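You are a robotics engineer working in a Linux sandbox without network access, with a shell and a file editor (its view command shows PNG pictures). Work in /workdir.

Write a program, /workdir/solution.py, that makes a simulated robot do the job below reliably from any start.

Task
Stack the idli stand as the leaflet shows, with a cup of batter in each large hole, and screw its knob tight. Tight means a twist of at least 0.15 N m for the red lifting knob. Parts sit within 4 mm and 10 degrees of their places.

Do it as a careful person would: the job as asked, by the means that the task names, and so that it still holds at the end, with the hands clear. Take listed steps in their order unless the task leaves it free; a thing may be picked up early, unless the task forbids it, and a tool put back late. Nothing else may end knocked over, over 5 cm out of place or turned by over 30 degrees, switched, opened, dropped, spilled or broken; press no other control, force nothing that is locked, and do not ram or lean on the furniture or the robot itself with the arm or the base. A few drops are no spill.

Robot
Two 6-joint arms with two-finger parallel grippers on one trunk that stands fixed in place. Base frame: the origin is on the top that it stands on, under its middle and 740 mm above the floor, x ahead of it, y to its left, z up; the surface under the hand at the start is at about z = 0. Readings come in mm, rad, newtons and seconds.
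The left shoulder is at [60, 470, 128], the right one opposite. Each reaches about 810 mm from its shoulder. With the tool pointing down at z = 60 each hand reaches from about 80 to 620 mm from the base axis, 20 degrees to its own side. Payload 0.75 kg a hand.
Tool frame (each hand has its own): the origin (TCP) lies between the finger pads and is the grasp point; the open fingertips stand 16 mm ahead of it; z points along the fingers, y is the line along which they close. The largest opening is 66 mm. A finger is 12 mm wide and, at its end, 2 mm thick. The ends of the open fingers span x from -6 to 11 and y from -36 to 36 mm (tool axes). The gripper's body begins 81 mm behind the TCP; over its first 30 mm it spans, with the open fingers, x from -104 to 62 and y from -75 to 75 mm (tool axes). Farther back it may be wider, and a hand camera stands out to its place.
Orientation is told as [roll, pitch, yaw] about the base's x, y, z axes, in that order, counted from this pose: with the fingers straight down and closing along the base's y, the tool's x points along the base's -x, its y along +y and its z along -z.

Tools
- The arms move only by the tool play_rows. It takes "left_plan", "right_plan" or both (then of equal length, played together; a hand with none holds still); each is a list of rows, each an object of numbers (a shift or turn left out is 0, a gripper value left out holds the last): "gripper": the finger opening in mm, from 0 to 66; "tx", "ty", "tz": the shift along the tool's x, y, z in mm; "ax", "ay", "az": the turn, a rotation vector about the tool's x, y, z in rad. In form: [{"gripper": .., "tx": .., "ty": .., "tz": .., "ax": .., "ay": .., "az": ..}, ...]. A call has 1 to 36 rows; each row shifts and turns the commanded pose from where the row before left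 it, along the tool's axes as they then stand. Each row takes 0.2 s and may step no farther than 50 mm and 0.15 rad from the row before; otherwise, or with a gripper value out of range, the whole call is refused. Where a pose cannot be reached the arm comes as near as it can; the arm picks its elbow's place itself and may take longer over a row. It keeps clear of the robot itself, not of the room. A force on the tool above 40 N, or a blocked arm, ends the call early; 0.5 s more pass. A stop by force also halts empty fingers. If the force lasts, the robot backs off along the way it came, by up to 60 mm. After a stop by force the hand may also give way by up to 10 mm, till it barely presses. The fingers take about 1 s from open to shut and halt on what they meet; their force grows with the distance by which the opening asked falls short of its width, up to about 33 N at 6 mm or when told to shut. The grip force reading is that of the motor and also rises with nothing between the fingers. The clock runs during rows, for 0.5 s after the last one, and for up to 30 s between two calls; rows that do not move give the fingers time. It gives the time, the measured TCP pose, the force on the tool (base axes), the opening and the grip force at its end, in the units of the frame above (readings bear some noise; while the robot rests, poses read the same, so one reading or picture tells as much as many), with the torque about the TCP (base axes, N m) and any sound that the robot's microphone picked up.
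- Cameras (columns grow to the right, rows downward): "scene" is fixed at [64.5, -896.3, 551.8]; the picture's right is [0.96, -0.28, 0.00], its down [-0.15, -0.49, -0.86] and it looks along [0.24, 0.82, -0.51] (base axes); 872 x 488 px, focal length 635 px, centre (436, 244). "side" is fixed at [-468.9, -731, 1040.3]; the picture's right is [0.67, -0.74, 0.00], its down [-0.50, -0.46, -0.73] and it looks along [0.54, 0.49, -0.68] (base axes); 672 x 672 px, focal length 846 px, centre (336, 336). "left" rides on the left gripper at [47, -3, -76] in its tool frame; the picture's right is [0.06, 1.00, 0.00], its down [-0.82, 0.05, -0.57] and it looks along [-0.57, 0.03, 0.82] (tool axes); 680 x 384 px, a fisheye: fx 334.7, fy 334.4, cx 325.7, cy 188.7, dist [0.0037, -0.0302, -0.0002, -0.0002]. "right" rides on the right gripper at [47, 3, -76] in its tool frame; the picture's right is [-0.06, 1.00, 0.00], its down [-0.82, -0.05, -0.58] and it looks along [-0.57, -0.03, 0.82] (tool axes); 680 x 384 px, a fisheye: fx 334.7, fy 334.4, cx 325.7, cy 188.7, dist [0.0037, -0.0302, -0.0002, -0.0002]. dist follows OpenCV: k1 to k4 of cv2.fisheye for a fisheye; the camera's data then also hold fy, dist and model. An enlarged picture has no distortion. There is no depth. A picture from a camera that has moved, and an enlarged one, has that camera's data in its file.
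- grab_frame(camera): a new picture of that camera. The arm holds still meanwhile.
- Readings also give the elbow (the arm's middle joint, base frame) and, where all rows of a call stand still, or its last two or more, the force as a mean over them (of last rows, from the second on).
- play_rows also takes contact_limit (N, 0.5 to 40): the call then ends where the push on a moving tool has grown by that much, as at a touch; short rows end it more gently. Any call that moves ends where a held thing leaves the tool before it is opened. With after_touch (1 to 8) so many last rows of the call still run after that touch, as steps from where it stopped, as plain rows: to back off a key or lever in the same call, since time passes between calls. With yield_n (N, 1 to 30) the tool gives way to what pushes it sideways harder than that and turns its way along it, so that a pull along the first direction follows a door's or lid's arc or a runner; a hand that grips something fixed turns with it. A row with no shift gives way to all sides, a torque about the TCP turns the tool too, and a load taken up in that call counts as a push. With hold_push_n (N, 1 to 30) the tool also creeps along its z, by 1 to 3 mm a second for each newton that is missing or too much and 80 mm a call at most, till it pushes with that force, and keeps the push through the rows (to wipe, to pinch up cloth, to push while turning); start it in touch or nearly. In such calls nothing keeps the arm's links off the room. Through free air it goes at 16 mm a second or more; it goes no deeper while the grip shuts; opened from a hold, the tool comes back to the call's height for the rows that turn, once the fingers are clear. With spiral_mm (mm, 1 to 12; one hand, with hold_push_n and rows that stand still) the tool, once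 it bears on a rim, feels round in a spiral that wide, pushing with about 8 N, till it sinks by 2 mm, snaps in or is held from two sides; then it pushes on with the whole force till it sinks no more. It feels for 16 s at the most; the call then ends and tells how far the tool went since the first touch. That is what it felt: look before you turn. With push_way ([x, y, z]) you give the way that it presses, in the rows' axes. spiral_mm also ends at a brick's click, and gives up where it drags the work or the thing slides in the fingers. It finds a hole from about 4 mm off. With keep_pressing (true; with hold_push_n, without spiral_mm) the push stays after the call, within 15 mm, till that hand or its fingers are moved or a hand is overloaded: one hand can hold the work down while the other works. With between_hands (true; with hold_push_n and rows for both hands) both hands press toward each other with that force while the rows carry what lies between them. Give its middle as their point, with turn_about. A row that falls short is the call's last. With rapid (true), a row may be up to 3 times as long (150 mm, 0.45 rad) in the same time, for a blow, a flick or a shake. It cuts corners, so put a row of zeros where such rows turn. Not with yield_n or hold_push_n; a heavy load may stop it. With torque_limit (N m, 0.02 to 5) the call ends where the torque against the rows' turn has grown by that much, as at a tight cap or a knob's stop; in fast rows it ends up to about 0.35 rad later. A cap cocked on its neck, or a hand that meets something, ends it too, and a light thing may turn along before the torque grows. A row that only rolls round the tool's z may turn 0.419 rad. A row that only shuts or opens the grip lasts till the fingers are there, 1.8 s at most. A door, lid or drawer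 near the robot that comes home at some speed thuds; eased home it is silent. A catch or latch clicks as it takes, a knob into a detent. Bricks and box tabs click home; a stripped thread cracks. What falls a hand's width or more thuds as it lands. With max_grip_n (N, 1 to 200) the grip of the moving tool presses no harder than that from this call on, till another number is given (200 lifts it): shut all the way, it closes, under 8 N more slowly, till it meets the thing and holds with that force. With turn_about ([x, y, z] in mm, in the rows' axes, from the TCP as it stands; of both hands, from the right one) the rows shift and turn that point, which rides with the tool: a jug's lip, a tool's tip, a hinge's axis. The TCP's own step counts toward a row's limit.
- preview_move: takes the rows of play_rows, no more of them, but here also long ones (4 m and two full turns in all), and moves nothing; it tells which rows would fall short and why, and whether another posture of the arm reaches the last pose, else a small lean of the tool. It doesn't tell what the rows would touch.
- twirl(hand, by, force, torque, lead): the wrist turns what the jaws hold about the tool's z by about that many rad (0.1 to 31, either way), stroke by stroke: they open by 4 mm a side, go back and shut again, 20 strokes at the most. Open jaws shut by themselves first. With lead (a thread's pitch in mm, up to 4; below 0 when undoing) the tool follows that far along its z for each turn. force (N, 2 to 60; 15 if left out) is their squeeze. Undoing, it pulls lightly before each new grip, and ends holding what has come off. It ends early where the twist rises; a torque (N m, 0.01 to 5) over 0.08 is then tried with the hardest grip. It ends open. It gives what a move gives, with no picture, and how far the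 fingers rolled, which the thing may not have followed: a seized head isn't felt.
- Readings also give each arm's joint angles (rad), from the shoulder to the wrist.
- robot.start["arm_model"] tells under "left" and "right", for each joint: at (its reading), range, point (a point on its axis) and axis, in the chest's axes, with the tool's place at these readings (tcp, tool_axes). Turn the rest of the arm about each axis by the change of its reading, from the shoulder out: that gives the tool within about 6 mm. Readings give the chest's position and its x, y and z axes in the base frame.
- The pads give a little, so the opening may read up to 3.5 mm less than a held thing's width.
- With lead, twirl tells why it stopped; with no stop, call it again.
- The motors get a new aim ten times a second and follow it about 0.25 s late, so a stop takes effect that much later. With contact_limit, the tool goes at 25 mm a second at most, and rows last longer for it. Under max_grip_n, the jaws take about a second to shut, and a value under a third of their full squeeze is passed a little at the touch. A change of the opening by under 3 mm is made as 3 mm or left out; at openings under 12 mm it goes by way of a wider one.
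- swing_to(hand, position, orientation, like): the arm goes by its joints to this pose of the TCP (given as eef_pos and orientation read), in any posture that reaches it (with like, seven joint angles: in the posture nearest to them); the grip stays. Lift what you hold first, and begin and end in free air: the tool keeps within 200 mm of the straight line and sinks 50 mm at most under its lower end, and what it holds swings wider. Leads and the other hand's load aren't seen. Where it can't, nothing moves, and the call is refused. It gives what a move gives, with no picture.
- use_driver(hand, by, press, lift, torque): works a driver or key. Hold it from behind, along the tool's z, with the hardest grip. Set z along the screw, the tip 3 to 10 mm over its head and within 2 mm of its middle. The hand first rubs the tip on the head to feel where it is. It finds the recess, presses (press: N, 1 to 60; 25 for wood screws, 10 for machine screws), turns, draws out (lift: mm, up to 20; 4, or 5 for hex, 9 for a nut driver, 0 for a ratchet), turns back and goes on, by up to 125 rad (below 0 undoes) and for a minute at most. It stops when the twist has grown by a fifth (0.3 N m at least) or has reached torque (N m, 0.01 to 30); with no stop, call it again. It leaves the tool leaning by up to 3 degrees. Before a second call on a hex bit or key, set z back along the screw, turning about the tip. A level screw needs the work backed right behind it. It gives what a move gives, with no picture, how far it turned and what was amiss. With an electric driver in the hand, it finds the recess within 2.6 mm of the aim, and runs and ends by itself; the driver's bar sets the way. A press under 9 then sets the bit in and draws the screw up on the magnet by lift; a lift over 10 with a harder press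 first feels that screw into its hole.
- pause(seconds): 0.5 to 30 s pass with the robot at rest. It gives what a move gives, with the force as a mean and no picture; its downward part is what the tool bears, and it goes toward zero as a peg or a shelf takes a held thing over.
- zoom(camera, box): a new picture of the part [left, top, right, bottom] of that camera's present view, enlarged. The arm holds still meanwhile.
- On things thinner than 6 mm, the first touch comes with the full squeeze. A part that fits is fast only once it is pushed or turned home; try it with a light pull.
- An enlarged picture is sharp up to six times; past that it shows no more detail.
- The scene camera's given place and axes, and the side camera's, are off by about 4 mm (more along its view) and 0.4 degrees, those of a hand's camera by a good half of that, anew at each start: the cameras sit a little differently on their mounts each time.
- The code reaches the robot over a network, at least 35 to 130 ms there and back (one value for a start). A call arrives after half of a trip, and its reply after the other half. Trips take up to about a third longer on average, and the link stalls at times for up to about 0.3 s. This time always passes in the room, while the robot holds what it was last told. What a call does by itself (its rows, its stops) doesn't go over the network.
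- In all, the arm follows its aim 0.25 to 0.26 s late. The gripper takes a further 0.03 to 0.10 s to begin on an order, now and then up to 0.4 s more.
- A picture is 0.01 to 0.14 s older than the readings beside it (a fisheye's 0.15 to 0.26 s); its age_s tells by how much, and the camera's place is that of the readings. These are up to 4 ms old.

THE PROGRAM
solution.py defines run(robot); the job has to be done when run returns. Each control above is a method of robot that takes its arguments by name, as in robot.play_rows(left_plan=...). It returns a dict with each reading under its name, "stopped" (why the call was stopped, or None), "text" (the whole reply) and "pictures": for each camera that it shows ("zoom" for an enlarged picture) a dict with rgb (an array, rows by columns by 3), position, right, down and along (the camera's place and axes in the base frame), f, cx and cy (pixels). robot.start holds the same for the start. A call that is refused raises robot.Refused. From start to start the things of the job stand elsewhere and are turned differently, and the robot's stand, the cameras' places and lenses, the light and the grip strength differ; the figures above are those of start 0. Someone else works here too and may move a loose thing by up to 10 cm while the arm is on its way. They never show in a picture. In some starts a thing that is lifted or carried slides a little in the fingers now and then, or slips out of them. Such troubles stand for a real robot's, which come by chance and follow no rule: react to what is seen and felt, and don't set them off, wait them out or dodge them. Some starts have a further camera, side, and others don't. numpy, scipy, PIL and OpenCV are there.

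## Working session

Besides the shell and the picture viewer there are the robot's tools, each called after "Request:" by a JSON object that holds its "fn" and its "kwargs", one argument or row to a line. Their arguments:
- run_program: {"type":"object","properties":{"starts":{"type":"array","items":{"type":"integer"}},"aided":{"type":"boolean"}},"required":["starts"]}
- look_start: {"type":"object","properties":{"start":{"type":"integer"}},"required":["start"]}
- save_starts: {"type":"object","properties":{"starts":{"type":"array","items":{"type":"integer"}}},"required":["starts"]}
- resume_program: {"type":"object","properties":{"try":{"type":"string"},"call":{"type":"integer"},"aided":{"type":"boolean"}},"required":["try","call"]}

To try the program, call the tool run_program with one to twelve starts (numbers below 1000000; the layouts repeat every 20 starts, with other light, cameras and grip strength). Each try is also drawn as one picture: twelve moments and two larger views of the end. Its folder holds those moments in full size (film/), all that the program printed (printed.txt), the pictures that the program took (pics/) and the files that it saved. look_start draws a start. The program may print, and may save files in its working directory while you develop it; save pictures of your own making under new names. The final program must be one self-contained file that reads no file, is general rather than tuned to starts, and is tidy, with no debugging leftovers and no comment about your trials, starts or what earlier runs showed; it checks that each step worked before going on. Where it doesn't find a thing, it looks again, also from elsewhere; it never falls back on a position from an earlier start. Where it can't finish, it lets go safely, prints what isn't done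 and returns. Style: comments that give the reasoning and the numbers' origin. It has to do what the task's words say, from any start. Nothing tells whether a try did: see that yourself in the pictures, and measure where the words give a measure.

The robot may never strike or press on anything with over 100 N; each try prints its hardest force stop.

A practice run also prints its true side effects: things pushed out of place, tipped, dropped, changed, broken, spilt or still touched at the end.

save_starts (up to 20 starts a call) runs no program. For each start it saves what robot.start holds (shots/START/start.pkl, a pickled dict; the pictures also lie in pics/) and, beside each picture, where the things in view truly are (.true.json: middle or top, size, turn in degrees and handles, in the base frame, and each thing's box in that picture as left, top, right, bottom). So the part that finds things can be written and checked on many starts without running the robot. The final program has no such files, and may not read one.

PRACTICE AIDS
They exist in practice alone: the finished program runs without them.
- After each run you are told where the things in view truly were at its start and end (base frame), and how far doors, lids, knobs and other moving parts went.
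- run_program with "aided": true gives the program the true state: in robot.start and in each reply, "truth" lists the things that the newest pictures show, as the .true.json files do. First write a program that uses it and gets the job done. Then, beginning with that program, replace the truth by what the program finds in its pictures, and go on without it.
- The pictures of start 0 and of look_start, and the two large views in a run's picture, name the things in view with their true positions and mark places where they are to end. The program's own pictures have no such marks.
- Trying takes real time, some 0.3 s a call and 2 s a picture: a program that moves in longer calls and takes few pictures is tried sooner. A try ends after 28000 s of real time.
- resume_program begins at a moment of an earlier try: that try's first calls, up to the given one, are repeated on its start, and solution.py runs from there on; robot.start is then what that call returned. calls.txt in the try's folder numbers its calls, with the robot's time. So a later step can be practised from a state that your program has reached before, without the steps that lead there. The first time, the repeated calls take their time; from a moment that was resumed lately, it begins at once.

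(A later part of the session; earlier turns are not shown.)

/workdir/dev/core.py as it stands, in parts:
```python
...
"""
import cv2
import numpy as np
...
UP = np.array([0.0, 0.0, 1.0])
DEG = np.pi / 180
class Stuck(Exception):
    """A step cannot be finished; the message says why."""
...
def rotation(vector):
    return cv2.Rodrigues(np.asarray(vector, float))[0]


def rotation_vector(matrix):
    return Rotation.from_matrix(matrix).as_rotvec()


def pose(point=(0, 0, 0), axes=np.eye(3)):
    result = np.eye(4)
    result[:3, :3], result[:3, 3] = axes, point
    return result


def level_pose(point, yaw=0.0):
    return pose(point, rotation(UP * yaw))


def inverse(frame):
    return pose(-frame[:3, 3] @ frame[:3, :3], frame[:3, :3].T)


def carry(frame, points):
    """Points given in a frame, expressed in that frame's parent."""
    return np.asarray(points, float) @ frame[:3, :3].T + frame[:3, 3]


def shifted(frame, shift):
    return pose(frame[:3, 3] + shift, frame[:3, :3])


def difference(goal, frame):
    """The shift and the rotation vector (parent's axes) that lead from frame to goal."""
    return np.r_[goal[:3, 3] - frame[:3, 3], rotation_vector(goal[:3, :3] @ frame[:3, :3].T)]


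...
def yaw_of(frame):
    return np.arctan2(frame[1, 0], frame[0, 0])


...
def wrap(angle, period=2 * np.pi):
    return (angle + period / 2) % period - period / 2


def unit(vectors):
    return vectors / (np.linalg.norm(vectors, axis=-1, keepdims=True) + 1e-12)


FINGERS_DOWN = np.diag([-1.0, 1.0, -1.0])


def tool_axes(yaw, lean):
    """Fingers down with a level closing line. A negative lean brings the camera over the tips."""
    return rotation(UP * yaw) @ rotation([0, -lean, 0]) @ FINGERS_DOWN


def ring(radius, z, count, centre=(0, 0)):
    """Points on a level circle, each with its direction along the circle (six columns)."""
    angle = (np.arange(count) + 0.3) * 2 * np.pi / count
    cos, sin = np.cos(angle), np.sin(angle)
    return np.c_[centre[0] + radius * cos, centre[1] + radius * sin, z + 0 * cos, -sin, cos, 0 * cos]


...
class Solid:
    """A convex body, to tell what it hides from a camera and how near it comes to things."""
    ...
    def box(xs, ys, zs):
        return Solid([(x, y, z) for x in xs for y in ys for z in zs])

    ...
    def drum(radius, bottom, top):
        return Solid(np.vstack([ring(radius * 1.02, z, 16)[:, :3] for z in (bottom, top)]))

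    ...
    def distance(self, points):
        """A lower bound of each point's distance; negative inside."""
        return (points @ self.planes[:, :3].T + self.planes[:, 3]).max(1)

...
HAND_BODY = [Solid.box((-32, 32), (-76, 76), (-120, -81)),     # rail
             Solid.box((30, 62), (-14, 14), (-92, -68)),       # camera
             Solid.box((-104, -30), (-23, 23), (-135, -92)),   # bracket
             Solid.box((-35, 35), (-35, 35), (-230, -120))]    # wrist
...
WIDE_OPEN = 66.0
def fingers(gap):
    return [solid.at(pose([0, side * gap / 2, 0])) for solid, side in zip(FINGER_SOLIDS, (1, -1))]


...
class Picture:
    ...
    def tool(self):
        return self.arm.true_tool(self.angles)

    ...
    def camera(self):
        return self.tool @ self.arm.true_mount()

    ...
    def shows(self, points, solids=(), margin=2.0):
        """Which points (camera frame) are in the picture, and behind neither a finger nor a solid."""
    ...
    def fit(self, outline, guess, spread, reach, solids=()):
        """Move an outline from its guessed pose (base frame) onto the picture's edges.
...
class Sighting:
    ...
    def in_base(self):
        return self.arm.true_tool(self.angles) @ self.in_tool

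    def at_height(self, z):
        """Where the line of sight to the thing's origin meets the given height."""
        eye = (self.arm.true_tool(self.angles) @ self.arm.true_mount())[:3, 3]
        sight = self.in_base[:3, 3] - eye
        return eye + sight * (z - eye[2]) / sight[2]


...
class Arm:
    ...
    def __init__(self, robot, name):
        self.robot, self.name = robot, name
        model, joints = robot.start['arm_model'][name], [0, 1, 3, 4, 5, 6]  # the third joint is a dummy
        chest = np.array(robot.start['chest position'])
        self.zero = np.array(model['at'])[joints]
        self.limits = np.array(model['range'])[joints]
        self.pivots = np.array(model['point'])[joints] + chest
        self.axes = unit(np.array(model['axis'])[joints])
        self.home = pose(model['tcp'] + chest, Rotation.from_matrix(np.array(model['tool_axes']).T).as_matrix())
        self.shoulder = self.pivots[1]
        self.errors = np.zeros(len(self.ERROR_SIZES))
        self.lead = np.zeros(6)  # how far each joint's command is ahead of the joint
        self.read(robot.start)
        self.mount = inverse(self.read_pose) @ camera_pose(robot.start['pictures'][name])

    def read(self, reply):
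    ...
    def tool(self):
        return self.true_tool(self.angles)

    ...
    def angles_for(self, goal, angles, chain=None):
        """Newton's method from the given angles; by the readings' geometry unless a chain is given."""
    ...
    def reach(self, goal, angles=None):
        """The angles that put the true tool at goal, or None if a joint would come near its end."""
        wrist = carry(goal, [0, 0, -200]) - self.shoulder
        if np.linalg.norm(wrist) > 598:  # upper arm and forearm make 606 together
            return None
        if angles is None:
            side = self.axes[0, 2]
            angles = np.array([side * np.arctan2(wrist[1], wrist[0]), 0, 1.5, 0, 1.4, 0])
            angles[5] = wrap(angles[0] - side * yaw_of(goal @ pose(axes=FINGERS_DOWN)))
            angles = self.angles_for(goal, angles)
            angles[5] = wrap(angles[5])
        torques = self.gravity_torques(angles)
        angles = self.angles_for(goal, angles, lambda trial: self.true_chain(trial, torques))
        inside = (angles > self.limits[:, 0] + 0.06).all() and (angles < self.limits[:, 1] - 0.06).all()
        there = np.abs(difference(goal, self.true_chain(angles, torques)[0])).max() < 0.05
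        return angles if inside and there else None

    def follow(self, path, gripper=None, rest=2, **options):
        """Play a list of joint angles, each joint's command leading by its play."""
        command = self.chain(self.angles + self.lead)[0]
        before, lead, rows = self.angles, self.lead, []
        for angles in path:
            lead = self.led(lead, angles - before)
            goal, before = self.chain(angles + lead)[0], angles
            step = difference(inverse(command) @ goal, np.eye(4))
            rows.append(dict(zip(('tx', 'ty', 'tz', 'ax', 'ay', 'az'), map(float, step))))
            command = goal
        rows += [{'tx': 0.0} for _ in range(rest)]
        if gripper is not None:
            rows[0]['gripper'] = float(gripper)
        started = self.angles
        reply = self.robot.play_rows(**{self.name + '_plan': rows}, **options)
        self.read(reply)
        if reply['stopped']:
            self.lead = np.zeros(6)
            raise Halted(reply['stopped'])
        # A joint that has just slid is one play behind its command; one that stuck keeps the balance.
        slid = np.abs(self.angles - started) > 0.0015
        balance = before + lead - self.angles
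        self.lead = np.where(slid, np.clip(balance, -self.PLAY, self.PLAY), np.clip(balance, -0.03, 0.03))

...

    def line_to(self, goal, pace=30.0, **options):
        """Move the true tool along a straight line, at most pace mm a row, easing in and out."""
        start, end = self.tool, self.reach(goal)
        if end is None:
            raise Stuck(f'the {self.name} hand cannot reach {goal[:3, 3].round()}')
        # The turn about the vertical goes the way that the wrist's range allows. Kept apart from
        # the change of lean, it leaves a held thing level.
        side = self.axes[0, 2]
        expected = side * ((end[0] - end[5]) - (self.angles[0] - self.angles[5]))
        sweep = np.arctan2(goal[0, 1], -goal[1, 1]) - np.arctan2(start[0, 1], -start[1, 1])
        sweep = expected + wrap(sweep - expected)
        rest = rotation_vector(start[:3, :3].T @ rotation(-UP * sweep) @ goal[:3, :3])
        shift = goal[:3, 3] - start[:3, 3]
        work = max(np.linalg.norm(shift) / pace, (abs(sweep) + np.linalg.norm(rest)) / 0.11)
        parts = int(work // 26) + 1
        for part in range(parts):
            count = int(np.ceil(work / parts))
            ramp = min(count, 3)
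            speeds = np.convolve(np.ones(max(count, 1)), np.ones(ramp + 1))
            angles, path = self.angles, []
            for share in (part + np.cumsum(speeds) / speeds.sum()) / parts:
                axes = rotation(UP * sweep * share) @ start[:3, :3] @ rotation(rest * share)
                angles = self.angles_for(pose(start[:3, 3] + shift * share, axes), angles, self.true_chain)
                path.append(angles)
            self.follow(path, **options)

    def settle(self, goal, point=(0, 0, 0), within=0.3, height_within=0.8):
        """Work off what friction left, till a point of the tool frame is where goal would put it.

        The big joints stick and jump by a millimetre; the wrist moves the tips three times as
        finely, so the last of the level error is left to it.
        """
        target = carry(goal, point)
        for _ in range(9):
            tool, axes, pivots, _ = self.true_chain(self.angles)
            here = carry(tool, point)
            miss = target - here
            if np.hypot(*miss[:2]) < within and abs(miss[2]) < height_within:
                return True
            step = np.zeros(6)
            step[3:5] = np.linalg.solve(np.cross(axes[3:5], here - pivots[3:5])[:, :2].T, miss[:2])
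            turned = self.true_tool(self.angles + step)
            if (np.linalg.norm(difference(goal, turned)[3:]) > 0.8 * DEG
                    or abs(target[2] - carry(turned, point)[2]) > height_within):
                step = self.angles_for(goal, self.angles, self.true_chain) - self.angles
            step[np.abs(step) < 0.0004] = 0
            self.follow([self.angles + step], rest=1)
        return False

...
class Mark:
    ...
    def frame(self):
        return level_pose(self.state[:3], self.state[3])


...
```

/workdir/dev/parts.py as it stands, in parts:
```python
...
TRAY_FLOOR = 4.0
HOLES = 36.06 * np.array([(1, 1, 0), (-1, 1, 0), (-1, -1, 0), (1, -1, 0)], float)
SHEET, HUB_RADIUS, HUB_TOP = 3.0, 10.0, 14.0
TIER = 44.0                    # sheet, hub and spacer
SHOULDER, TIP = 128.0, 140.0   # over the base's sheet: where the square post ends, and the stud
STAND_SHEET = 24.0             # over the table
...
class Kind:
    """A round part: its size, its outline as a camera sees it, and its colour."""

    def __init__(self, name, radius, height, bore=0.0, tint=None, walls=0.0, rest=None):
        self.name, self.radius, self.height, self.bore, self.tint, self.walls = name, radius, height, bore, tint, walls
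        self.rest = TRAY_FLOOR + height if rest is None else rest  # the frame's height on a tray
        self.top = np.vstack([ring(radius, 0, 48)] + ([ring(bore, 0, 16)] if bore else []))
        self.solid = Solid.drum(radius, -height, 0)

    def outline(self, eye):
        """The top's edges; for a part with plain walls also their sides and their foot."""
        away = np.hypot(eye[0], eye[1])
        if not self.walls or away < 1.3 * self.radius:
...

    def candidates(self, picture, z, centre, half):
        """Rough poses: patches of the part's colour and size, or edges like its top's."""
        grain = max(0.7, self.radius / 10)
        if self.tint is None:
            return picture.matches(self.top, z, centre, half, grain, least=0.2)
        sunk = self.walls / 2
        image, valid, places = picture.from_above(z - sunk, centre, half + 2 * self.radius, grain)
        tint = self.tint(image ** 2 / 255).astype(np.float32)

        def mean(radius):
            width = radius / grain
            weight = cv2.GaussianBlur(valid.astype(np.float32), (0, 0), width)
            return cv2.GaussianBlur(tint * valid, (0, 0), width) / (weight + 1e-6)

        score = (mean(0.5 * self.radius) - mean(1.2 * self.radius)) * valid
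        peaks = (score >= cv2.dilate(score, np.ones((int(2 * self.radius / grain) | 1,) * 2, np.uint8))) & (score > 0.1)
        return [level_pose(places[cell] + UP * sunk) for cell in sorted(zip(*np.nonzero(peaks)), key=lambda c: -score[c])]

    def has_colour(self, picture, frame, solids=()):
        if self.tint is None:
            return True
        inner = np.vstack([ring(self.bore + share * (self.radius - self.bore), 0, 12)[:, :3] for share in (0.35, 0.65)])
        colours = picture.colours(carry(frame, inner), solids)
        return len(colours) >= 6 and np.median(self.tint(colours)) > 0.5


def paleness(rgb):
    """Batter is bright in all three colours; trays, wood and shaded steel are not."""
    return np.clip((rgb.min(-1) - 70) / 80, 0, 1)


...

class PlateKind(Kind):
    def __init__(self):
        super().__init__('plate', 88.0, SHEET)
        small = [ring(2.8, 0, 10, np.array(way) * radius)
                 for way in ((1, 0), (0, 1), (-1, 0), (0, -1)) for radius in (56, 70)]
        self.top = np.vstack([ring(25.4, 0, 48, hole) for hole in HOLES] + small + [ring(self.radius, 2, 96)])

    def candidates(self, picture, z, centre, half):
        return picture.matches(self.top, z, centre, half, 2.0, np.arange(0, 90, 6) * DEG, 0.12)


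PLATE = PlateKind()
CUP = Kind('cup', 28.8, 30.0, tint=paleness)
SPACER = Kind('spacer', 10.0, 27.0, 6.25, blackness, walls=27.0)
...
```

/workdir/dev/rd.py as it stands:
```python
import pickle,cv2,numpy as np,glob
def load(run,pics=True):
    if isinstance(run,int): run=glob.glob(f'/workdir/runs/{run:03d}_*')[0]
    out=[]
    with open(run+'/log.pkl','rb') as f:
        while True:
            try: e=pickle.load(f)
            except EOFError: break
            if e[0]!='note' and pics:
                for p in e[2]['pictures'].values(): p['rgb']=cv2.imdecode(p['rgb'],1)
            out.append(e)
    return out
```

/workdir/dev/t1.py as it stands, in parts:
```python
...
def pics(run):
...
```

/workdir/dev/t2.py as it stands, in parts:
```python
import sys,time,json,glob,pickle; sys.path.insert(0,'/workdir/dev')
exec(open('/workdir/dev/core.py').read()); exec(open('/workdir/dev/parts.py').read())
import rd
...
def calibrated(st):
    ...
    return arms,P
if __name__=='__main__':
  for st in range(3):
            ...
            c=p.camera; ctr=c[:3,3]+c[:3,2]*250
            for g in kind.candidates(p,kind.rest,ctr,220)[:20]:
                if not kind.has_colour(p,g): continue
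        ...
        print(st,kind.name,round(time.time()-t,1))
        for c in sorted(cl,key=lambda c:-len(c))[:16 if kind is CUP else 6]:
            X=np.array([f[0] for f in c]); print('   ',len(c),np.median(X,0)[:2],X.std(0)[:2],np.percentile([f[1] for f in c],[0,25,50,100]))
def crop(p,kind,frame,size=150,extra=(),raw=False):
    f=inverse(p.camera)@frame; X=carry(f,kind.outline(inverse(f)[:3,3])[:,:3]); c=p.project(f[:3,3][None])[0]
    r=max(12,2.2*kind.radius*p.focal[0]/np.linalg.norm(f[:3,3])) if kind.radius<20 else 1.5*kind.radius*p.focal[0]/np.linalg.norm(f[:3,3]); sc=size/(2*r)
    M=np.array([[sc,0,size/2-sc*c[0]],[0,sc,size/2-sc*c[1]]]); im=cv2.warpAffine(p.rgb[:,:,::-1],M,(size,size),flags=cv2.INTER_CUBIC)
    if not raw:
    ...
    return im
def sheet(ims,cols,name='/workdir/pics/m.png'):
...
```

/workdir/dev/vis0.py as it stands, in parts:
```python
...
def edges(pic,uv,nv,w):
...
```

View /workdir/pics/m.png

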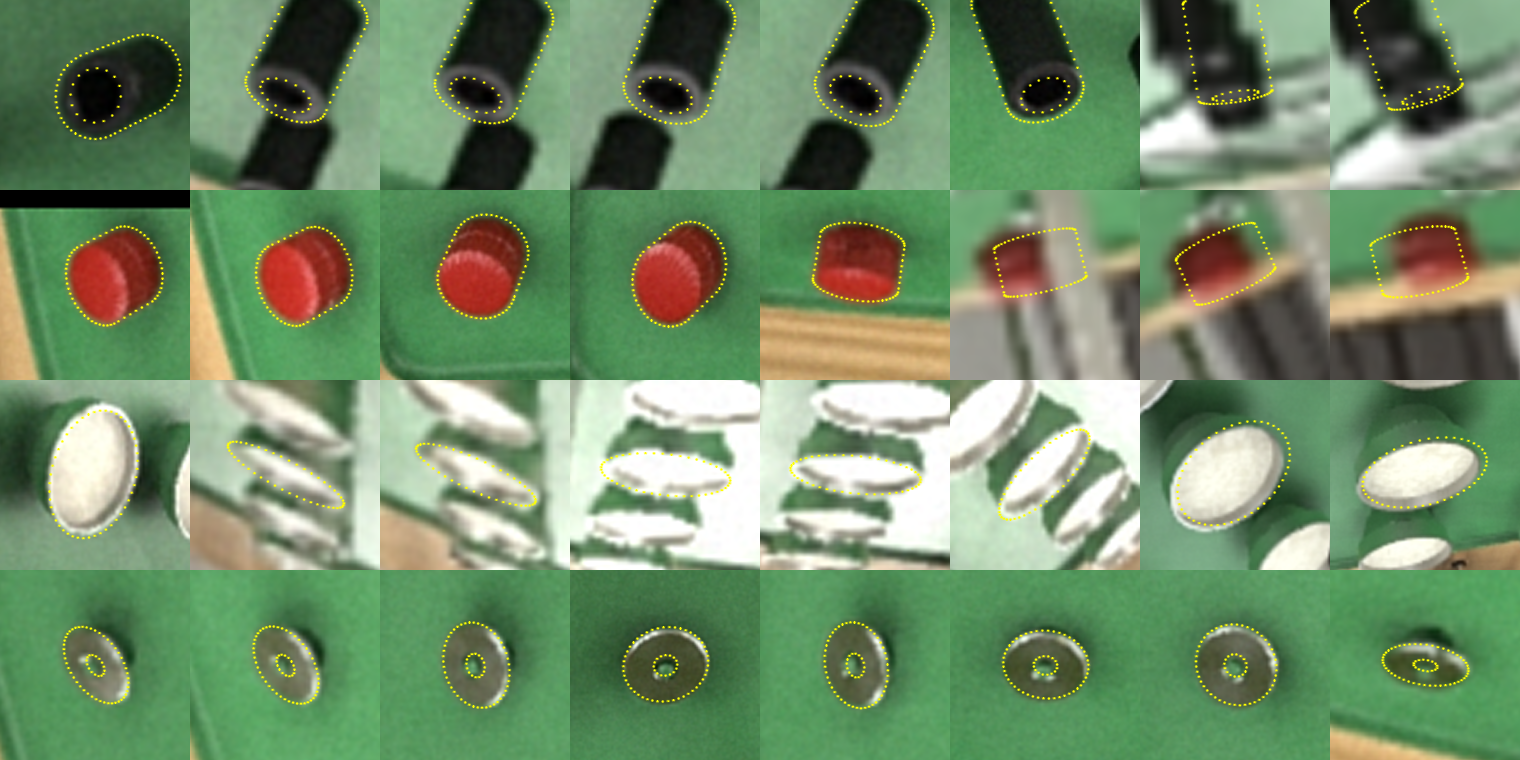

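```bash
cd /workdir/dev; python3 - <<'E'
import pickle,numpy as np
s=pickle.load(open('../shots/0/start.pkl','rb')); print(np.array(s['arm_model']['right']['range'])); print(np.array(s['arm_model']['right']['axis']).round(2)); print(np.array(s['arm_model']['left']['axis']).round(2)[0])
import re
c=open('core.py').read()
# way(): polar interpolation of the wrist
a=c.index("    def line_to(self"); b=c.index("    def settle(self")
c=c[:a]+'''    def way(self, start, goal):
        """The poses between two poses, by share of the way.

        The wrist goes round the shoulder and the hand never turns through the gap in its range,
        so the whole way is in reach if its ends are. The turn about the vertical is kept apart
        from the change of lean, which leaves a held thing level.
        """
        def polar(tool):
            x, y, _ = carry(tool, WRIST) - self.shoulder
            bearing = np.arctan2(y, x)
            return np.array([np.hypot(x, y), bearing, tool[2, 3], bearing + wrap(heading(tool) - bearing)])

        first, change = polar(start), polar(goal) - polar(start)
        rest = rotation_vector(start[:3, :3].T @ rotation(-UP * change[3]) @ goal[:3, :3])

        def at(share):
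            radius, bearing, z, _ = first + share * change
            axes = rotation(UP * change[3] * share) @ start[:3, :3] @ rotation(rest * share)
            x, y, _ = self.shoulder + radius * np.array([np.cos(bearing), np.sin(bearing), 0]) - axes @ WRIST
            return pose([x, y, z], axes)
        return at

    def line_to(self, goal, pace=30.0, **options):
        """Move the true tool to goal, at most pace mm a row, easing in and out."""
        if self.reach(goal) is None:
            raise Stuck(f'the {self.name} hand cannot reach {goal[:3, 3].round()}')
        at = self.way(self.tool, goal)
        steps = np.array([difference(at(share + 0.1), at(share)) for share in np.arange(10) / 10])
        # A row may turn 0.15 rad, of which the joints' play can take up a fifth.
        rows = 10 * max(np.linalg.norm(steps[:, :3], axis=1).max() / pace, np.linalg.norm(steps[:, 3:], axis=1).max() / 0.11)
        count = max(int(np.ceil(rows)), 1)
        speeds = np.convolve(np.ones(count), np.ones(min(count, 3) + 1))
        shares = np.cumsum(speeds) / speeds.sum()
        for part in np.array_split(shares, len(shares) // 34 + 1):
            angles, path = self.angles, []
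            for share in part:
                angles = self.angles_for(at(share), angles, self.true_chain)
                path.append(angles)
            self.follow(path, **options)

'''+c[b:]
c=c.replace("""FINGERS_DOWN = np.diag([-1.0, 1.0, -1.0])
""","""FINGERS_DOWN = np.diag([-1.0, 1.0, -1.0])
WRIST = np.array([0.0, 0.0, -200.0])  # where the three wrist axes meet, in the tool frame


def heading(tool):
    \"\"\"The yaw of a tool, told by its closing line, which stays level whatever the lean.\"\"\"
    return np.arctan2(-tool[0, 1], tool[1, 1])
""")
c=c.replace("carry(goal, [0, 0, -200])","carry(goal, WRIST)")
c=c.replace("angles[5] = wrap(angles[0] - side * yaw_of(goal @ pose(axes=FINGERS_DOWN)))","angles[5] = wrap(angles[0] - side * heading(goal))")
c=c.replace("""        return Solid(np.vstack([ring(radius * 1.02, z, 16)[:, :3] for z in (bottom, top)]))""",
"""        # A thin post needs corners all along it, or a hand could pass between its ends unnoticed.
        levels = np.linspace(bottom, top, 2 + int((top - bottom) / (2 * radius)))
        return Solid(np.vstack([ring(radius * 1.02, z, 16)[:, :3] for z in levels]))""")
c=c.replace("def follow(self, path, gripper=None, rest=2, **options):","def follow(self, path, gripper=None, rest=2, touching=False, **options):")
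c=c.replace("""        # A joint that has just slid is one play behind its command; one that stuck keeps the balance.
        slid = np.abs(self.angles - started) > 0.0015""","""        # A joint that has just slid freely is one play behind its command; any other keeps the balance.
        slid = (np.abs(self.angles - started) > 0.0015) & (not touching)""")
open('core.py','w').write(c)
p=open('parts.py').read()
p=p.replace("""        return [level_pose(places[cell] + UP * sunk) for cell in sorted(zip(*np.nonzero(peaks)), key=lambda c: -score[c])]
""","""        middles = [places[cell] for cell in sorted(zip(*np.nonzero(peaks)), key=lambda cell: -score[cell])]
        # Seen at a slant, the strongest colour may lie anywhere from a wall's foot to its top.
        eye = picture.camera[:3, 3]
        return [level_pose(np.r_[(eye + (middle - eye) * (eye[2] - z + depth) / (eye[2] - middle[2]))[:2], z])
                for middle in middles for depth in np.unique(self.walls * np.array([0.15, 0.5, 0.85]))]
""")
p=p.replace("""        inner = np.vstack([ring(self.bore + share * (self.radius - self.bore), 0, 12)[:, :3] for share in (0.35, 0.65)])
        colours = picture.colours(carry(frame, inner), solids)
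        return len(colours) >= 6""","""        inner = np.vstack([ring(0.6 * self.radius, -share * self.walls, 8)[:, :3] for share in (0, 0.3, 0.6, 0.9)])
        colours = picture.colours(carry(frame, inner), solids)
        return len(colours) >= 8""")
p=p.replace("""def paleness""","""    def find(self, picture, z, centre, half, solids=()):
        \"\"\"Sightings of such parts standing at height z within half of centre, the best first.\"\"\"
        eye, found = picture.camera[:3, 3], []
        for guess in self.candidates(picture, z, centre, half)[:30]:
            # At more than 50 degrees from the vertical, parts hide each other and the trays glare.
            if unit(eye - guess[:3, 3])[2] < 0.64 or not self.has_colour(picture, guess, solids):
                continue
            seen = picture.fit(self.outline, guess, self.spread, self.radius ** 0.45, solids)
            if seen and seen.match > 0.75 and seen.cover > 0.45 and self.has_colour(picture, seen.in_base, solids):
                found.append(seen)
        found.sort(key=lambda seen: -seen.cover * seen.match)
        return [seen for index, seen in enumerate(found)
                if all(np.linalg.norm(seen.frame[:3, 3] - other.frame[:3, 3]) > self.radius for other in found[:index])]


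def paleness""").replace("> 0.5\n\n\n    def find","> 0.5\n\n    def find")
p=p.replace('''    """A round part: its size, its outline as a camera sees it, and its colour."""
''','''    """A round part: its size, its outline as a camera sees it, and its colour."""

    spread = np.array([6, 6, 0.05, 0.001, 0.001, 0.001])  # too small to tell height and tilt from afar
''')
p=p.replace("""class PlateKind(Kind):
""","""class PlateKind(Kind):
    spread = np.array([20, 20, 15, 0.08, 0.08, 0.1])  # its outline tells its whole pose

""")
p=p.replace("np.arange(0, 90, 6) * DEG, 0.12)","np.arange(0, 90, 6) * DEG, 0.12)[:4]")
open('parts.py','w').write(p)
t=open('t2.py').read()
a=t.index("            for g in kind.candidates(p,kind.rest"); b=t.index("        cl=[]")
t=t[:a]+"            found+=[(s.at_height(kind.rest),s.match,i) for s in kind.find(p,kind.rest,ctr,220)]\n"+t[b:]
t=t.replace("[:16 if kind is CUP else 6]","[12 if kind is CUP else 0:16 if kind is CUP else 5]")
open('t2.py','w').write(t)
E
python3 t2.py
```

```text
[[-3.05433  3.05433]
 [-1.81514  1.22173]
 [ 0.       0.     ]
 [ 0.03491  3.10669]
 [-3.05433  3.05433]
 [-1.8326   2.19911]
 [-3.05433  3.05433]]
[[ 0.    0.    1.  ]
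 [-0.88  0.48  0.  ]
 [ 0.    0.    0.  ]
 [-0.88  0.48  0.  ]
 [ 0.45  0.83  0.33]
 [-0.88  0.48  0.  ]
 [-0.01 -0.02 -1.  ]]
[ 0.  0. -1.]
0 cup 2.2
    2 [451.75 197.06] [1.42 0.15] [0.81 0.83 0.84 0.88]
    1 [237.25 192.57] [0. 0.] [0.92 0.92 0.92 0.92]
0 spacer 6.2
    6 [ 254.55 -264.18] [0.45 0.59] [0.76 0.77 0.83 0.98]
    3 [ 251.92 -208.58] [0.45 0.41] [0.91 0.96 1.   1.  ]
    1 [ 251.07 -153.97] [0. 0.] [0.96 0.96 0.96 0.96]
0 washer 5.0
    5 [ 467.29 -357.33] [0.42 0.34] [0.83 0.88 0.89 0.98]
    1 [579.62  66.23] [0. 0.] [0.86 0.86 0.86 0.86]
    1 [579.95  35.95] [0. 0.] [0.8 0.8 0.8 0.8]
    1 [583.38  59.41] [0. 0.] [0.79 0.79 0.79 0.79]
    1 [628.01  50.2 ] [0. 0.] [0.77 0.77 0.77 0.77]
0 knob 1.9
1 cup 2.0
1 spacer 6.2
    2 [ 238.57 -258.5 ] [0.3  0.62] [0.76 0.76 0.77 0.77]
1 washer 5.0
    5 [ 448.64 -356.83] [0.26 0.31] [0.83 0.89 0.92 0.95]
    2 [577.49  55.35] [1.53 0.36] [0.8  0.82 0.84 0.89]
    1 [597.83  50.62] [0. 0.] [0.86 0.86 0.86 0.86]
    1 [603.98  44.25] [0. 0.] [0.81 0.81 0.81 0.81]
    1 [258.04 363.91] [0. 0.] [0.79 0.79 0.79 0.79]
1 knob 1.6
2 cup 2.3
    2 [453.61 274.69] [0.78 0.66] [0.83 0.86 0.88 0.93]
    1 [347.44 287.18] [0. 0.] [1. 1. 1. 1.]
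    1 [459.7  273.36] [0. 0.] [1. 1. 1. 1.]
    1 [343.48 189.02] [0. 0.] [0.94 0.94 0.94 0.94]
2 spacer 5.2
    5 [ 246.87 -279.59] [0.56 0.19] [0.78 0.83 0.84 1.  ]
2 washer 4.8
    4 [ 460.04 -370.27] [0.39 0.21] [0.88 0.88 0.9  0.94]
    1 [590.14  49.43] [0. 0.] [0.84 0.84 0.84 0.84]
    1 [588.32  36.94] [0. 0.] [0.83 0.83 0.83 0.83]
    1 [601.35  41.51] [0. 0.] [0.8 0.8 0.8 0.8]
    1 [626.71  45.16] [0. 0.] [0.78 0.78 0.78 0.78]
2 knob 1.7
```

```bash
cd /workdir/dev; cat > t3.py <<'E'
exec(open('t2.py').read().replace("__name__=='__main__'","0"))
import pickle
arms,P=calibrated(0); e={h:a.errors for h,a in arms.items()}
a2,P2=pics('/workdir/runs/006_start0')
for h in a2: a2[h].errors=e[h]
ims=[]
K=Kind('knob',14.3,20,tint=redness,walls=11.)
for p in P2+P:
    f=level_pose([470.5,-432.3,24])
    if p.arm.name=='right' and p.shows(carry(inverse(p.camera)@f,K.top[:,:3])).mean()>.9 and len(ims)<10:
        s=p.fit(K.outline,f,[6,6,.05,.001,.001,.001],2); print(s.match,s.in_base[:3,3],p.camera[:3,3])
        ims.append(crop(p,K,s.in_base,330,[carry(s.in_base,ring(12,-20,40)[:,:3])]))
sheet(ims,5)
E
python3 t3.py
```

```text
0.8703703703703703 [ 469.61 -432.2    24.  ] [ 428.03 -346.02  142.14]
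0.7241379310344828 [ 468.07 -432.85   24.  ] [ 311.73 -389.35  103.16]
0.7068965517241379 [ 469.67 -432.31   24.  ] [ 305.42 -449.85   82.69]
0.41379310344827586 [ 471.56 -432.58   23.99] [ 305.43 -449.85   82.7 ]
0.7758620689655172 [ 470.17 -432.94   24.  ] [ 319.8  -448.78   88.76]
0.3275862068965517 [ 472.53 -432.21   24.  ] [ 319.82 -448.78   88.87]
0.9107142857142857 [ 468.77 -432.11   24.  ] [ 216.35 -547.14  231.08]
0.8928571428571429 [ 468.53 -432.59   24.  ] [ 196.43 -516.45  241.34]
0.9285714285714286 [ 469.9 -432.4   24. ] [ 276.58 -315.74  228.94]
0.8888888888888888 [ 469.67 -431.83   24.  ] [ 319.91 -284.45  258.91]
```

View /workdir/pics/m.png

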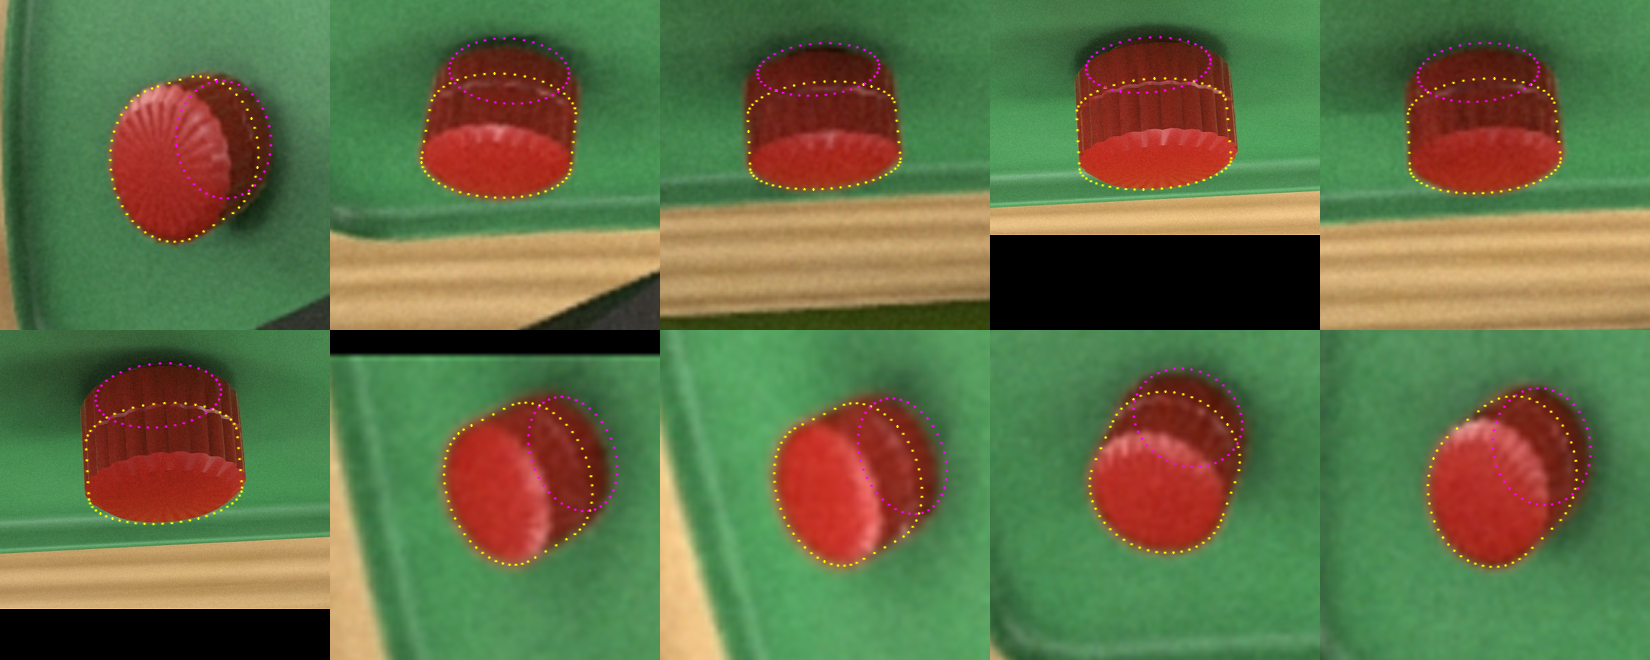

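```bash
cd /workdir/dev; python3 - <<'E'
p=open('parts.py').read()
a=p.index("    def __init__(self, name, radius"); b=p.index("    def candidates(self, picture, z, centre, half):")
p=p[:a]+'''    def __init__(self, name, height, profile, bore=0.0, tint=None, rest=None):
        """profile lists radius and depth of the walls from the top down, as far as they make sharp edges."""
        self.name, self.height, self.bore, self.tint = name, height, bore, tint
        self.radius, self.walls = np.max(profile, 0)
        self.rest = TRAY_FLOOR + height if rest is None else rest  # the frame's height on a tray
        self.top = np.vstack([ring(profile[0][0], 0, 48)] + ([ring(bore, 0, 16)] if bore else []))
        self.skin = np.vstack([ring(radius, -depth, 48)[:, :3] for radius, depth in profile])
        self.solid = Solid.drum(self.radius, -height, 0)

    def outline(self, eye):
        """The edges seen from eye: the silhouette, the bore, and what shows of the bore's lower end."""
        if not self.walls:
            return self.top

        def on_top(points):
            return eye[:2] + (points[:, :2] - eye[:2]) * eye[2] / (eye[2] - points[:, 2:3])

        hull = self.skin[cv2.convexHull(on_top(self.skin).astype(np.float32), returnPoints=False)[:, 0]]
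        hull = np.vstack([hull, hull[:1]])
        length = np.r_[0, np.cumsum(np.linalg.norm(np.diff(on_top(hull), axis=0), axis=1))]
        points = np.stack([np.interp(np.linspace(0, length[-1], 129), length, column) for column in hull.T], 1)
        lower = ring(self.bore, -self.height, 32)
        return np.vstack([np.c_[points[1::2], unit(points[2::2] - points[:-1:2])], self.top[48:],
                          lower[np.linalg.norm(on_top(lower), axis=1) < self.bore - 0.3]])

'''+p[b:]
p=p.replace("super().__init__('plate', 88.0, SHEET)","super().__init__('plate', SHEET, [(88.0, 0)])")
a=p.index("CUP = Kind(")
p=p[:a]+'''CUP = Kind('cup', 30.0, [(28.8, 0)], tint=paleness)  # its walls mirror what is round them
SPACER = Kind('spacer', 27.0, [(10.0, 0), (10.0, 27)], 6.25, blackness)
WASHER = Kind('washer', 2.0, [(13.0, 0)], 3.6, rest=14.0)  # it lies on a pedestal
KNOB = Kind('knob', 20.0, [(14.2, 0), (15.0, 11), (13.7, 17.5)], tint=redness)
'''
open('parts.py','w').write(p)
E
python3 t2.py | grep -A3 -E "knob|spacer" | head -40
cat > scene.py <<'E'

# ---------------------------------------------------------------- what is where

HUB = Solid.drum(HUB_RADIUS, 0, HUB_TOP)
POST = Solid.drum(5.7, 0, TIP)  # as wide as the square's diagonal
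TABLE = Solid.box((-500, 1200), (-1000, 1000), (-50, TRAY_FLOOR))
# The robot's own feet on the table: the trunk's at the origin and the arms' under the shoulders.
ROBOT_FEET = [Solid.drum(60, 0, 130)] + [Solid.drum(90, 0, 140).at(pose([60, y, 0])) for y in (470, -470)]


class Part:
    """A part and its pose: in the base frame, in the stand's when stacked, in the tool's when held."""

    def __init__(self, kind, frame):
        self.kind, self.frame = kind, frame

    @property
    def point(self):
        return self.frame[:3, 3].copy()

    def solids(self, parent=np.eye(4)):
        return [solid.at(parent @ self.frame) for solid in [self.kind.solid] + [HUB] * (self.kind is PLATE)]


class Scene:
    """The things on the table as last seen, and how the hands get round them."""

    def __init__(self, arms):
        self.arms = arms
        self.loose, self.stacked = [], [Part(PLATE, np.eye(4))]
        self.stand = None
        self.held = {arm: [] for arm in arms}  # solids in the tool frame
        # Until the parts are found: everything lower than the post, with 25 mm for the arms' errors.
        self.background = [Solid.box((120, 700), (-700, 700), (0, STAND_SHEET + TIP + 25))]

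    def fence_off_leaflet(self, foot_x, middle_y):
        """The leaflet stands behind the parts; it is under 400 mm wide and leans back by over 15 degrees."""
        self.background = [Solid([(x + 0.27 * z, middle_y + y, z)
                                  for x in (foot_x, foot_x + 200) for y in (-220, 220) for z in (0, 330)])]

    def things(self, without=()):
        solids = [solid for part in self.loose if part not in without for solid in part.solids()]
        if self.stand is not None and self not in without:
            solids += [solid for part in self.stacked if part not in without for solid in part.solids(self.stand)]
            solids += [POST.at(self.stand)] * (POST not in without)
        return solids

    def obstacles(self, arm, without=()):
        others = [solid.at(other.tool) for other in self.arms if other is not arm
                  for solid in HAND_BODY + fingers(other.gap)]
        return self.things(without) + self.background + ROBOT_FEET + others + [TABLE] * (TABLE not in without)

    @staticmethod
    def clearance(tool, hand, obstacles):
        """The least distance between solids that ride on the tool and the obstacles."""
        corners = carry(tool, np.vstack([solid.corners for solid in hand]))
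        distances = [solid.distance(corners).min() for solid in obstacles]
        near = [solid.corners for solid, distance in zip(obstacles, distances) if distance < 110]
        if near:
            points = carry(inverse(tool), np.vstack(near))
            distances += [solid.distance(points).min() for solid in hand]
        return min(distances)

    def best_pose(self, arm, options, obstacles, room=3.0):
        """Of (cost, poses) options, the poses that the arm reaches with the most room to spare."""
        hand, rated = HAND_BODY + fingers(WIDE_OPEN), []
        for cost, poses in options:
            wrists = [carry(tool, WRIST) - arm.shoulder for tool in poses]
            stretch = max(np.linalg.norm(wrist) for wrist in wrists)
            twist = max(abs(wrap(heading(tool) - np.arctan2(wrist[1], wrist[0]))) for tool, wrist in zip(poses, wrists))
            if stretch < 598 and twist < 168 * DEG:
                free = min(self.clearance(tool, hand, obstacles) for tool in poses)
                # In mm of room: more than 15 gains nothing; the ends of the arm's ranges cost a little.
                strain = max(stretch - 560, 0) / 8 + max(twist / DEG - 140, 0) / 6
                rated.append((cost + strain - min(free, 15), free, poses))
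        for _, free, poses in sorted(rated, key=lambda option: option[0]):
            if free > room and all(arm.reach(tool) is not None for tool in poses):
                return poses
        return None

    def travel(self, arm, goal, pace=30.0, without=()):
        """Go to goal: straight if that is clear, else up, across and down, as low as is clear."""
        hand, obstacles = HAND_BODY + fingers(arm.gap) + self.held[arm], self.obstacles(arm, without)
        start = arm.tool
        # Where the way starts or ends close to something, it may come that close there.
        margins = [np.clip(self.clearance(tool, hand, obstacles) - 1, -1e3, 12) for tool in (start, goal)]

        def is_clear(first, second):
            at = arm.way(first, second)
            span = difference(second, first)
            for share in np.linspace(0, 1, 3 + int(np.linalg.norm(span[:3]) / 15 + np.linalg.norm(span[3:]) / 0.1)):
                tool = at(share)
                aside = [np.linalg.norm(difference(end, tool) * [1, 1, 0, 100, 100, 100]) for end in (start, goal)]
                wanted = min(12, *(margin + 0.3 * distance for margin, distance in zip(margins, aside)))
                if (np.linalg.norm(carry(tool, WRIST) - arm.shoulder) > 598.5
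                        or self.clearance(tool, hand, obstacles) < wanted):
                    return False
            return True

        def raised(tool, z):
            """The pose at height z, drawn in toward the shoulder if it is out of reach there."""
            tool = shifted(tool, UP * (z - tool[2, 3]))
            wrist = carry(tool, WRIST) - arm.shoulder
            excess = np.hypot(*wrist[:2]) - np.sqrt(max(596 ** 2 - wrist[2] ** 2, 0))
            return shifted(tool, -unit(wrist * [1, 1, 0]) * max(excess, 0))

        lowest = max(start[2, 3], goal[2, 3])
        routes = [[goal]] + [[raised(start, z), raised(goal, z), goal] for z in np.arange(lowest, lowest + 230, 15)]
        for route in routes:
            if all(is_clear(*leg) for leg in zip([start] + route, route)):
                for before, tool in zip([start] + route, route):
                    if np.abs(difference(tool, before)).max() > 0.01:
                        arm.line_to(tool, pace)
                return
        raise Stuck(f'the {arm.name} hand finds no clear way to {goal[:3, 3].round()}')

    def viewpoint(self, arm, point, distance, turns, leans):
        """A pose from which the camera sees point in the band of its picture that the fingers leave free."""
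        sight = np.array([-np.sin(18 * DEG), 0, np.cos(18 * DEG)])
        bearing = np.arctan2(*(point - arm.shoulder)[1::-1])
        options = []
        for rank, (lean, turn) in enumerate(itertools.product(leans, turns)):
            axes = tool_axes(bearing + turn * DEG, lean * DEG)
            options.append((20 * rank, [pose(point - axes @ (distance * sight + arm.mount[:3, 3]), axes)]))
        poses = self.best_pose(arm, options, self.obstacles(arm), room=12)
        return poses and poses[0]
E
sed -i 's/^import cv2$/import itertools\n\nimport cv2/' core.py
```

```text
0 spacer 5.7
    6 [ 254.94 -264.38] [0.38 0.58] [0.79 0.8  0.82 0.89]
    3 [ 251.99 -208.57] [0.42 0.41] [0.91 0.96 1.   1.  ]
    1 [ 251.05 -153.98] [0. 0.] [0.91 0.91 0.91 0.91]
--
0 knob 1.8
    3 [ 469.91 -432.42] [0.14 0.23] [0.97 0.98 1.   1.  ]
1 cup 2.1
1 spacer 6.9
    5 [ 238.62 -259.14] [0.32 0.86] [0.76 0.78 0.79 0.8 ]
    1 [ 237.72 -149.5 ] [0. 0.] [0.76 0.76 0.76 0.76]
1 washer 5.8
--
1 knob 2.0
    3 [ 449.7  -431.73] [0.25 0.13] [0.98 0.99 1.   1.  ]
2 cup 2.4
    2 [453.61 274.69] [0.78 0.66] [0.83 0.86 0.88 0.93]
--
2 spacer 5.4
    7 [ 246.61 -279.53] [0.41 0.49] [0.76 0.82 0.86 0.97]
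2 washer 4.9
    4 [ 460.04 -370.27] [0.39 0.21] [0.88 0.88 0.9  0.94]
--
2 knob 1.6
    3 [ 463.57 -445.39] [0.33 0.28] [0.98 0.98 0.98 1.  ]
```

```bash
cd /workdir/dev; sed -i 's/seen.match > 0.75 and seen.cover > 0.45/seen.match > 0.7 and seen.cover > 0.45/' parts.py; cat > t4.py <<'E'
exec(open('t2.py').read().replace("__name__=='__main__'","0")); exec(open('scene.py').read())
arms,P=calibrated(0); L,R=arms['left'],arms['right']
for a in (L,R): a.errors=a.errors*0
def grip_pose(point,yaw,lean):
    axes=tool_axes(yaw,lean); return pose(point-axes@[2.5+5.5*np.clip(lean/(29*DEG),-1,1),0,16],axes)
sc=Scene([L]); sc.background=[]
for X,Y in ((265,0),(235,-15),(235,30),(210,-15),(210,30)):
    sc.stand=level_pose((X,Y,24)); sc.stacked=[Part(PLATE,np.eye(4))]; print('stand',X,Y)
    for tier in range(3):
        sc.stacked=[Part(PLATE,level_pose((0,0,TIER*tier)))]
        out=[]
        for h in HOLES:
            others=[Part(CUP,level_pose(o+[0,0,TIER*tier+12])) for o in HOLES if (o!=h).any()]
            obs=[s for o in others for s in o.solids(sc.stand)]+[POST.at(sc.stand),HUB.at(sc.stand@sc.stacked[0].frame)]+ROBOT_FEET
            pt=carry(sc.stand,h+[0,0,TIER*tier+2.5]); res=[]
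            for lean in (-29,-20,-10,0,15):
                opts=[(0,[grip_pose(pt+UP*z,yaw*DEG,lean*DEG) for z in (0,40)]) for yaw in range(0,360,10)]
                p=sc.best_pose(L,opts,obs)
                res.append('--' if p is None else '%2d'%min(sc.clearance(t,HAND_BODY+fingers(66),obs) for t in p))
            out.append(' '.join(res))
        print('  ',tier,' | '.join(out))
E
time python3 t4.py
```

```text
stand 265 0
   0 11 11  4  3  4 | 11  8  4  3  4 | 11 11  4  3  4 | --  3  4  3 --
   1 11 11  4 10 11 | 11  8  4 10 11 |  5 11  4 10 11 | -- -- --  7 --
   2 11 12 11 10 11 | 11 12  8 10 11 |  4  6  8 10  9 |  3  4  8 --  9
stand 235 -15
   0 11 11  4  3  4 | 11 11  4  3  4 |  5 11  4  3  4 | --  3  4  3 --
   1 11 11  4 10 11 | 11 11  4 10 11 |  5  4  4 10 11 | -- -- --  7 --
   2 11 12 11 10 11 | 11 12 11 10 11 |  4  6  8 10  9 |  3  4  8 --  9
stand 235 30
   0 11 11  4  3  4 | 11 11  4  3  4 | 11 11  4  3  4 |  4  3  4  3  4
   1 11 11  4 10 11 | 11 11  4 10 11 | 11 11  4 10 11 |  4  3  4  7  8
   2 11 12 11 10 11 | 11 12  8 10 11 | 11 12 11 10 11 |  3  4  5 10  9
stand 210 -15
   0 11 11  4  3  4 | 10 11  3  3  4 |  4 11  3  3  4 | --  3  4  3  4
   1 11 11  4 10 11 | 11 11  4 10 11 |  6  4  4 10 11 | --  3 -- 10 --
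   2 11 12 11 10 11 | 11 12 11 10 11 |  4  6  8 10  9 |  3  4  8 --  9
stand 210 30
   0 11 11  4  3  4 | 11 11  4  3  4 |  8  9  4  3  4 |  4 11  4  3  4
   1 11 11  4 10 11 | 11 11  4 10 11 | 10 11  4 10 11 |  4  3  4  7  8
   2 11 12 11 10 11 | 11 12 11 10 11 | 11 12 11 10 11 |  3  4 11 10  9
real	0m6.321s
user	0m6.392s
sys	0m0.116s
```

```bash
cd /workdir/dev; ls; sed -i 's/for X,Y in ((265,0),(235,-15),(235,30),(210,-15),(210,30)):/for X,Y in ((235,-15),(235,10),(235,30),(215,-15),(215,30)):/; s/level_pose((X,Y,24));/level_pose((X,Y,24),np.arctan2(Y-470,X-60));/; s/for lean in (-29,-20,-10,0,15)/for lean in (-29,-24,-18,0,15)/' t4.py; time python3 t4.py
```

```text
base0.py
build.py
cal0.pkl
cal1.pkl
cal2.pkl
core.py
err0.pkl
err1.pkl
err1.py
err2.py
expA.py
expB.py
expC.py
fr1.py
geo1.py
geo2.py
geo3.py
geo4.py
kin0.py
log.py
parts.py
rd.py
scene.py
t1.py
t2.py
t3.py
t4.py
vis0.py
stand 235 -15
   0  4  3  3  3  4 | 12 12  9  3  4 |  9 12  9  3  4 |  4  4  4  3  4
   1  4  3  3 10  4 | 12 12  9 10 11 | 12 12  9 10 11 |  4  4  4 10  4
   2  4  6  7 --  9 | 12 12 12 10 11 | 12 12 12 10 11 |  4  6  7 --  9
stand 235 10
   0  4  4  9  3  4 | 11 11  9  3  4 |  9 11  9  3  4 |  4  4  9  3  4
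   1  4  4  3  9  8 | 11 11  8  9 11 | 11 11  8  9 11 |  4  4  4  9 11
   2  4  5  6 10  8 | 11 11 11 10 11 | 11 11 11 10 11 |  4  5  6 10  8
stand 235 30
   0  9  9  9  4  4 | 10 11  9  3  4 | 10 11  9  4  4 |  5 11  8  4  4
   1  4  9  8  8  9 | 10 11  9  9 10 | 10 11  9  9 10 |  5  5  8  9 10
   2  4  5  6 10  8 | 10 11 11 10 10 | 10 11 11 10 10 |  4  5  6 10  8
stand 215 -15
   0  3  3  4  3  4 | 13 12  9  3  4 |  5  6  8  3  4 |  5  5  5  3  4
   1  3  3  4  9  4 | 13 12  9  9 11 |  8  8  9  9 11 |  5  5  5  9  4
   2  5  7  8  9  8 | 13 12 11  9 11 | 13 12 11  9 11 |  5  7  8  9  8
stand 215 30
   0  9 12  8  3  4 | 12 12  9  3  4 |  6  8  9  3  4 | 12 12  9  3  4
   1  5  8  8 10 11 | 12 12  9 10 11 | 11 12  9 10 11 |  4 12  9 10 11
   2  5  6  7 10  8 | 12 12 12 10 11 | 12 12 12 10 11 |  5  6  7 10  8
real	0m6.560s
user	0m6.483s
sys	0m0.192s
```

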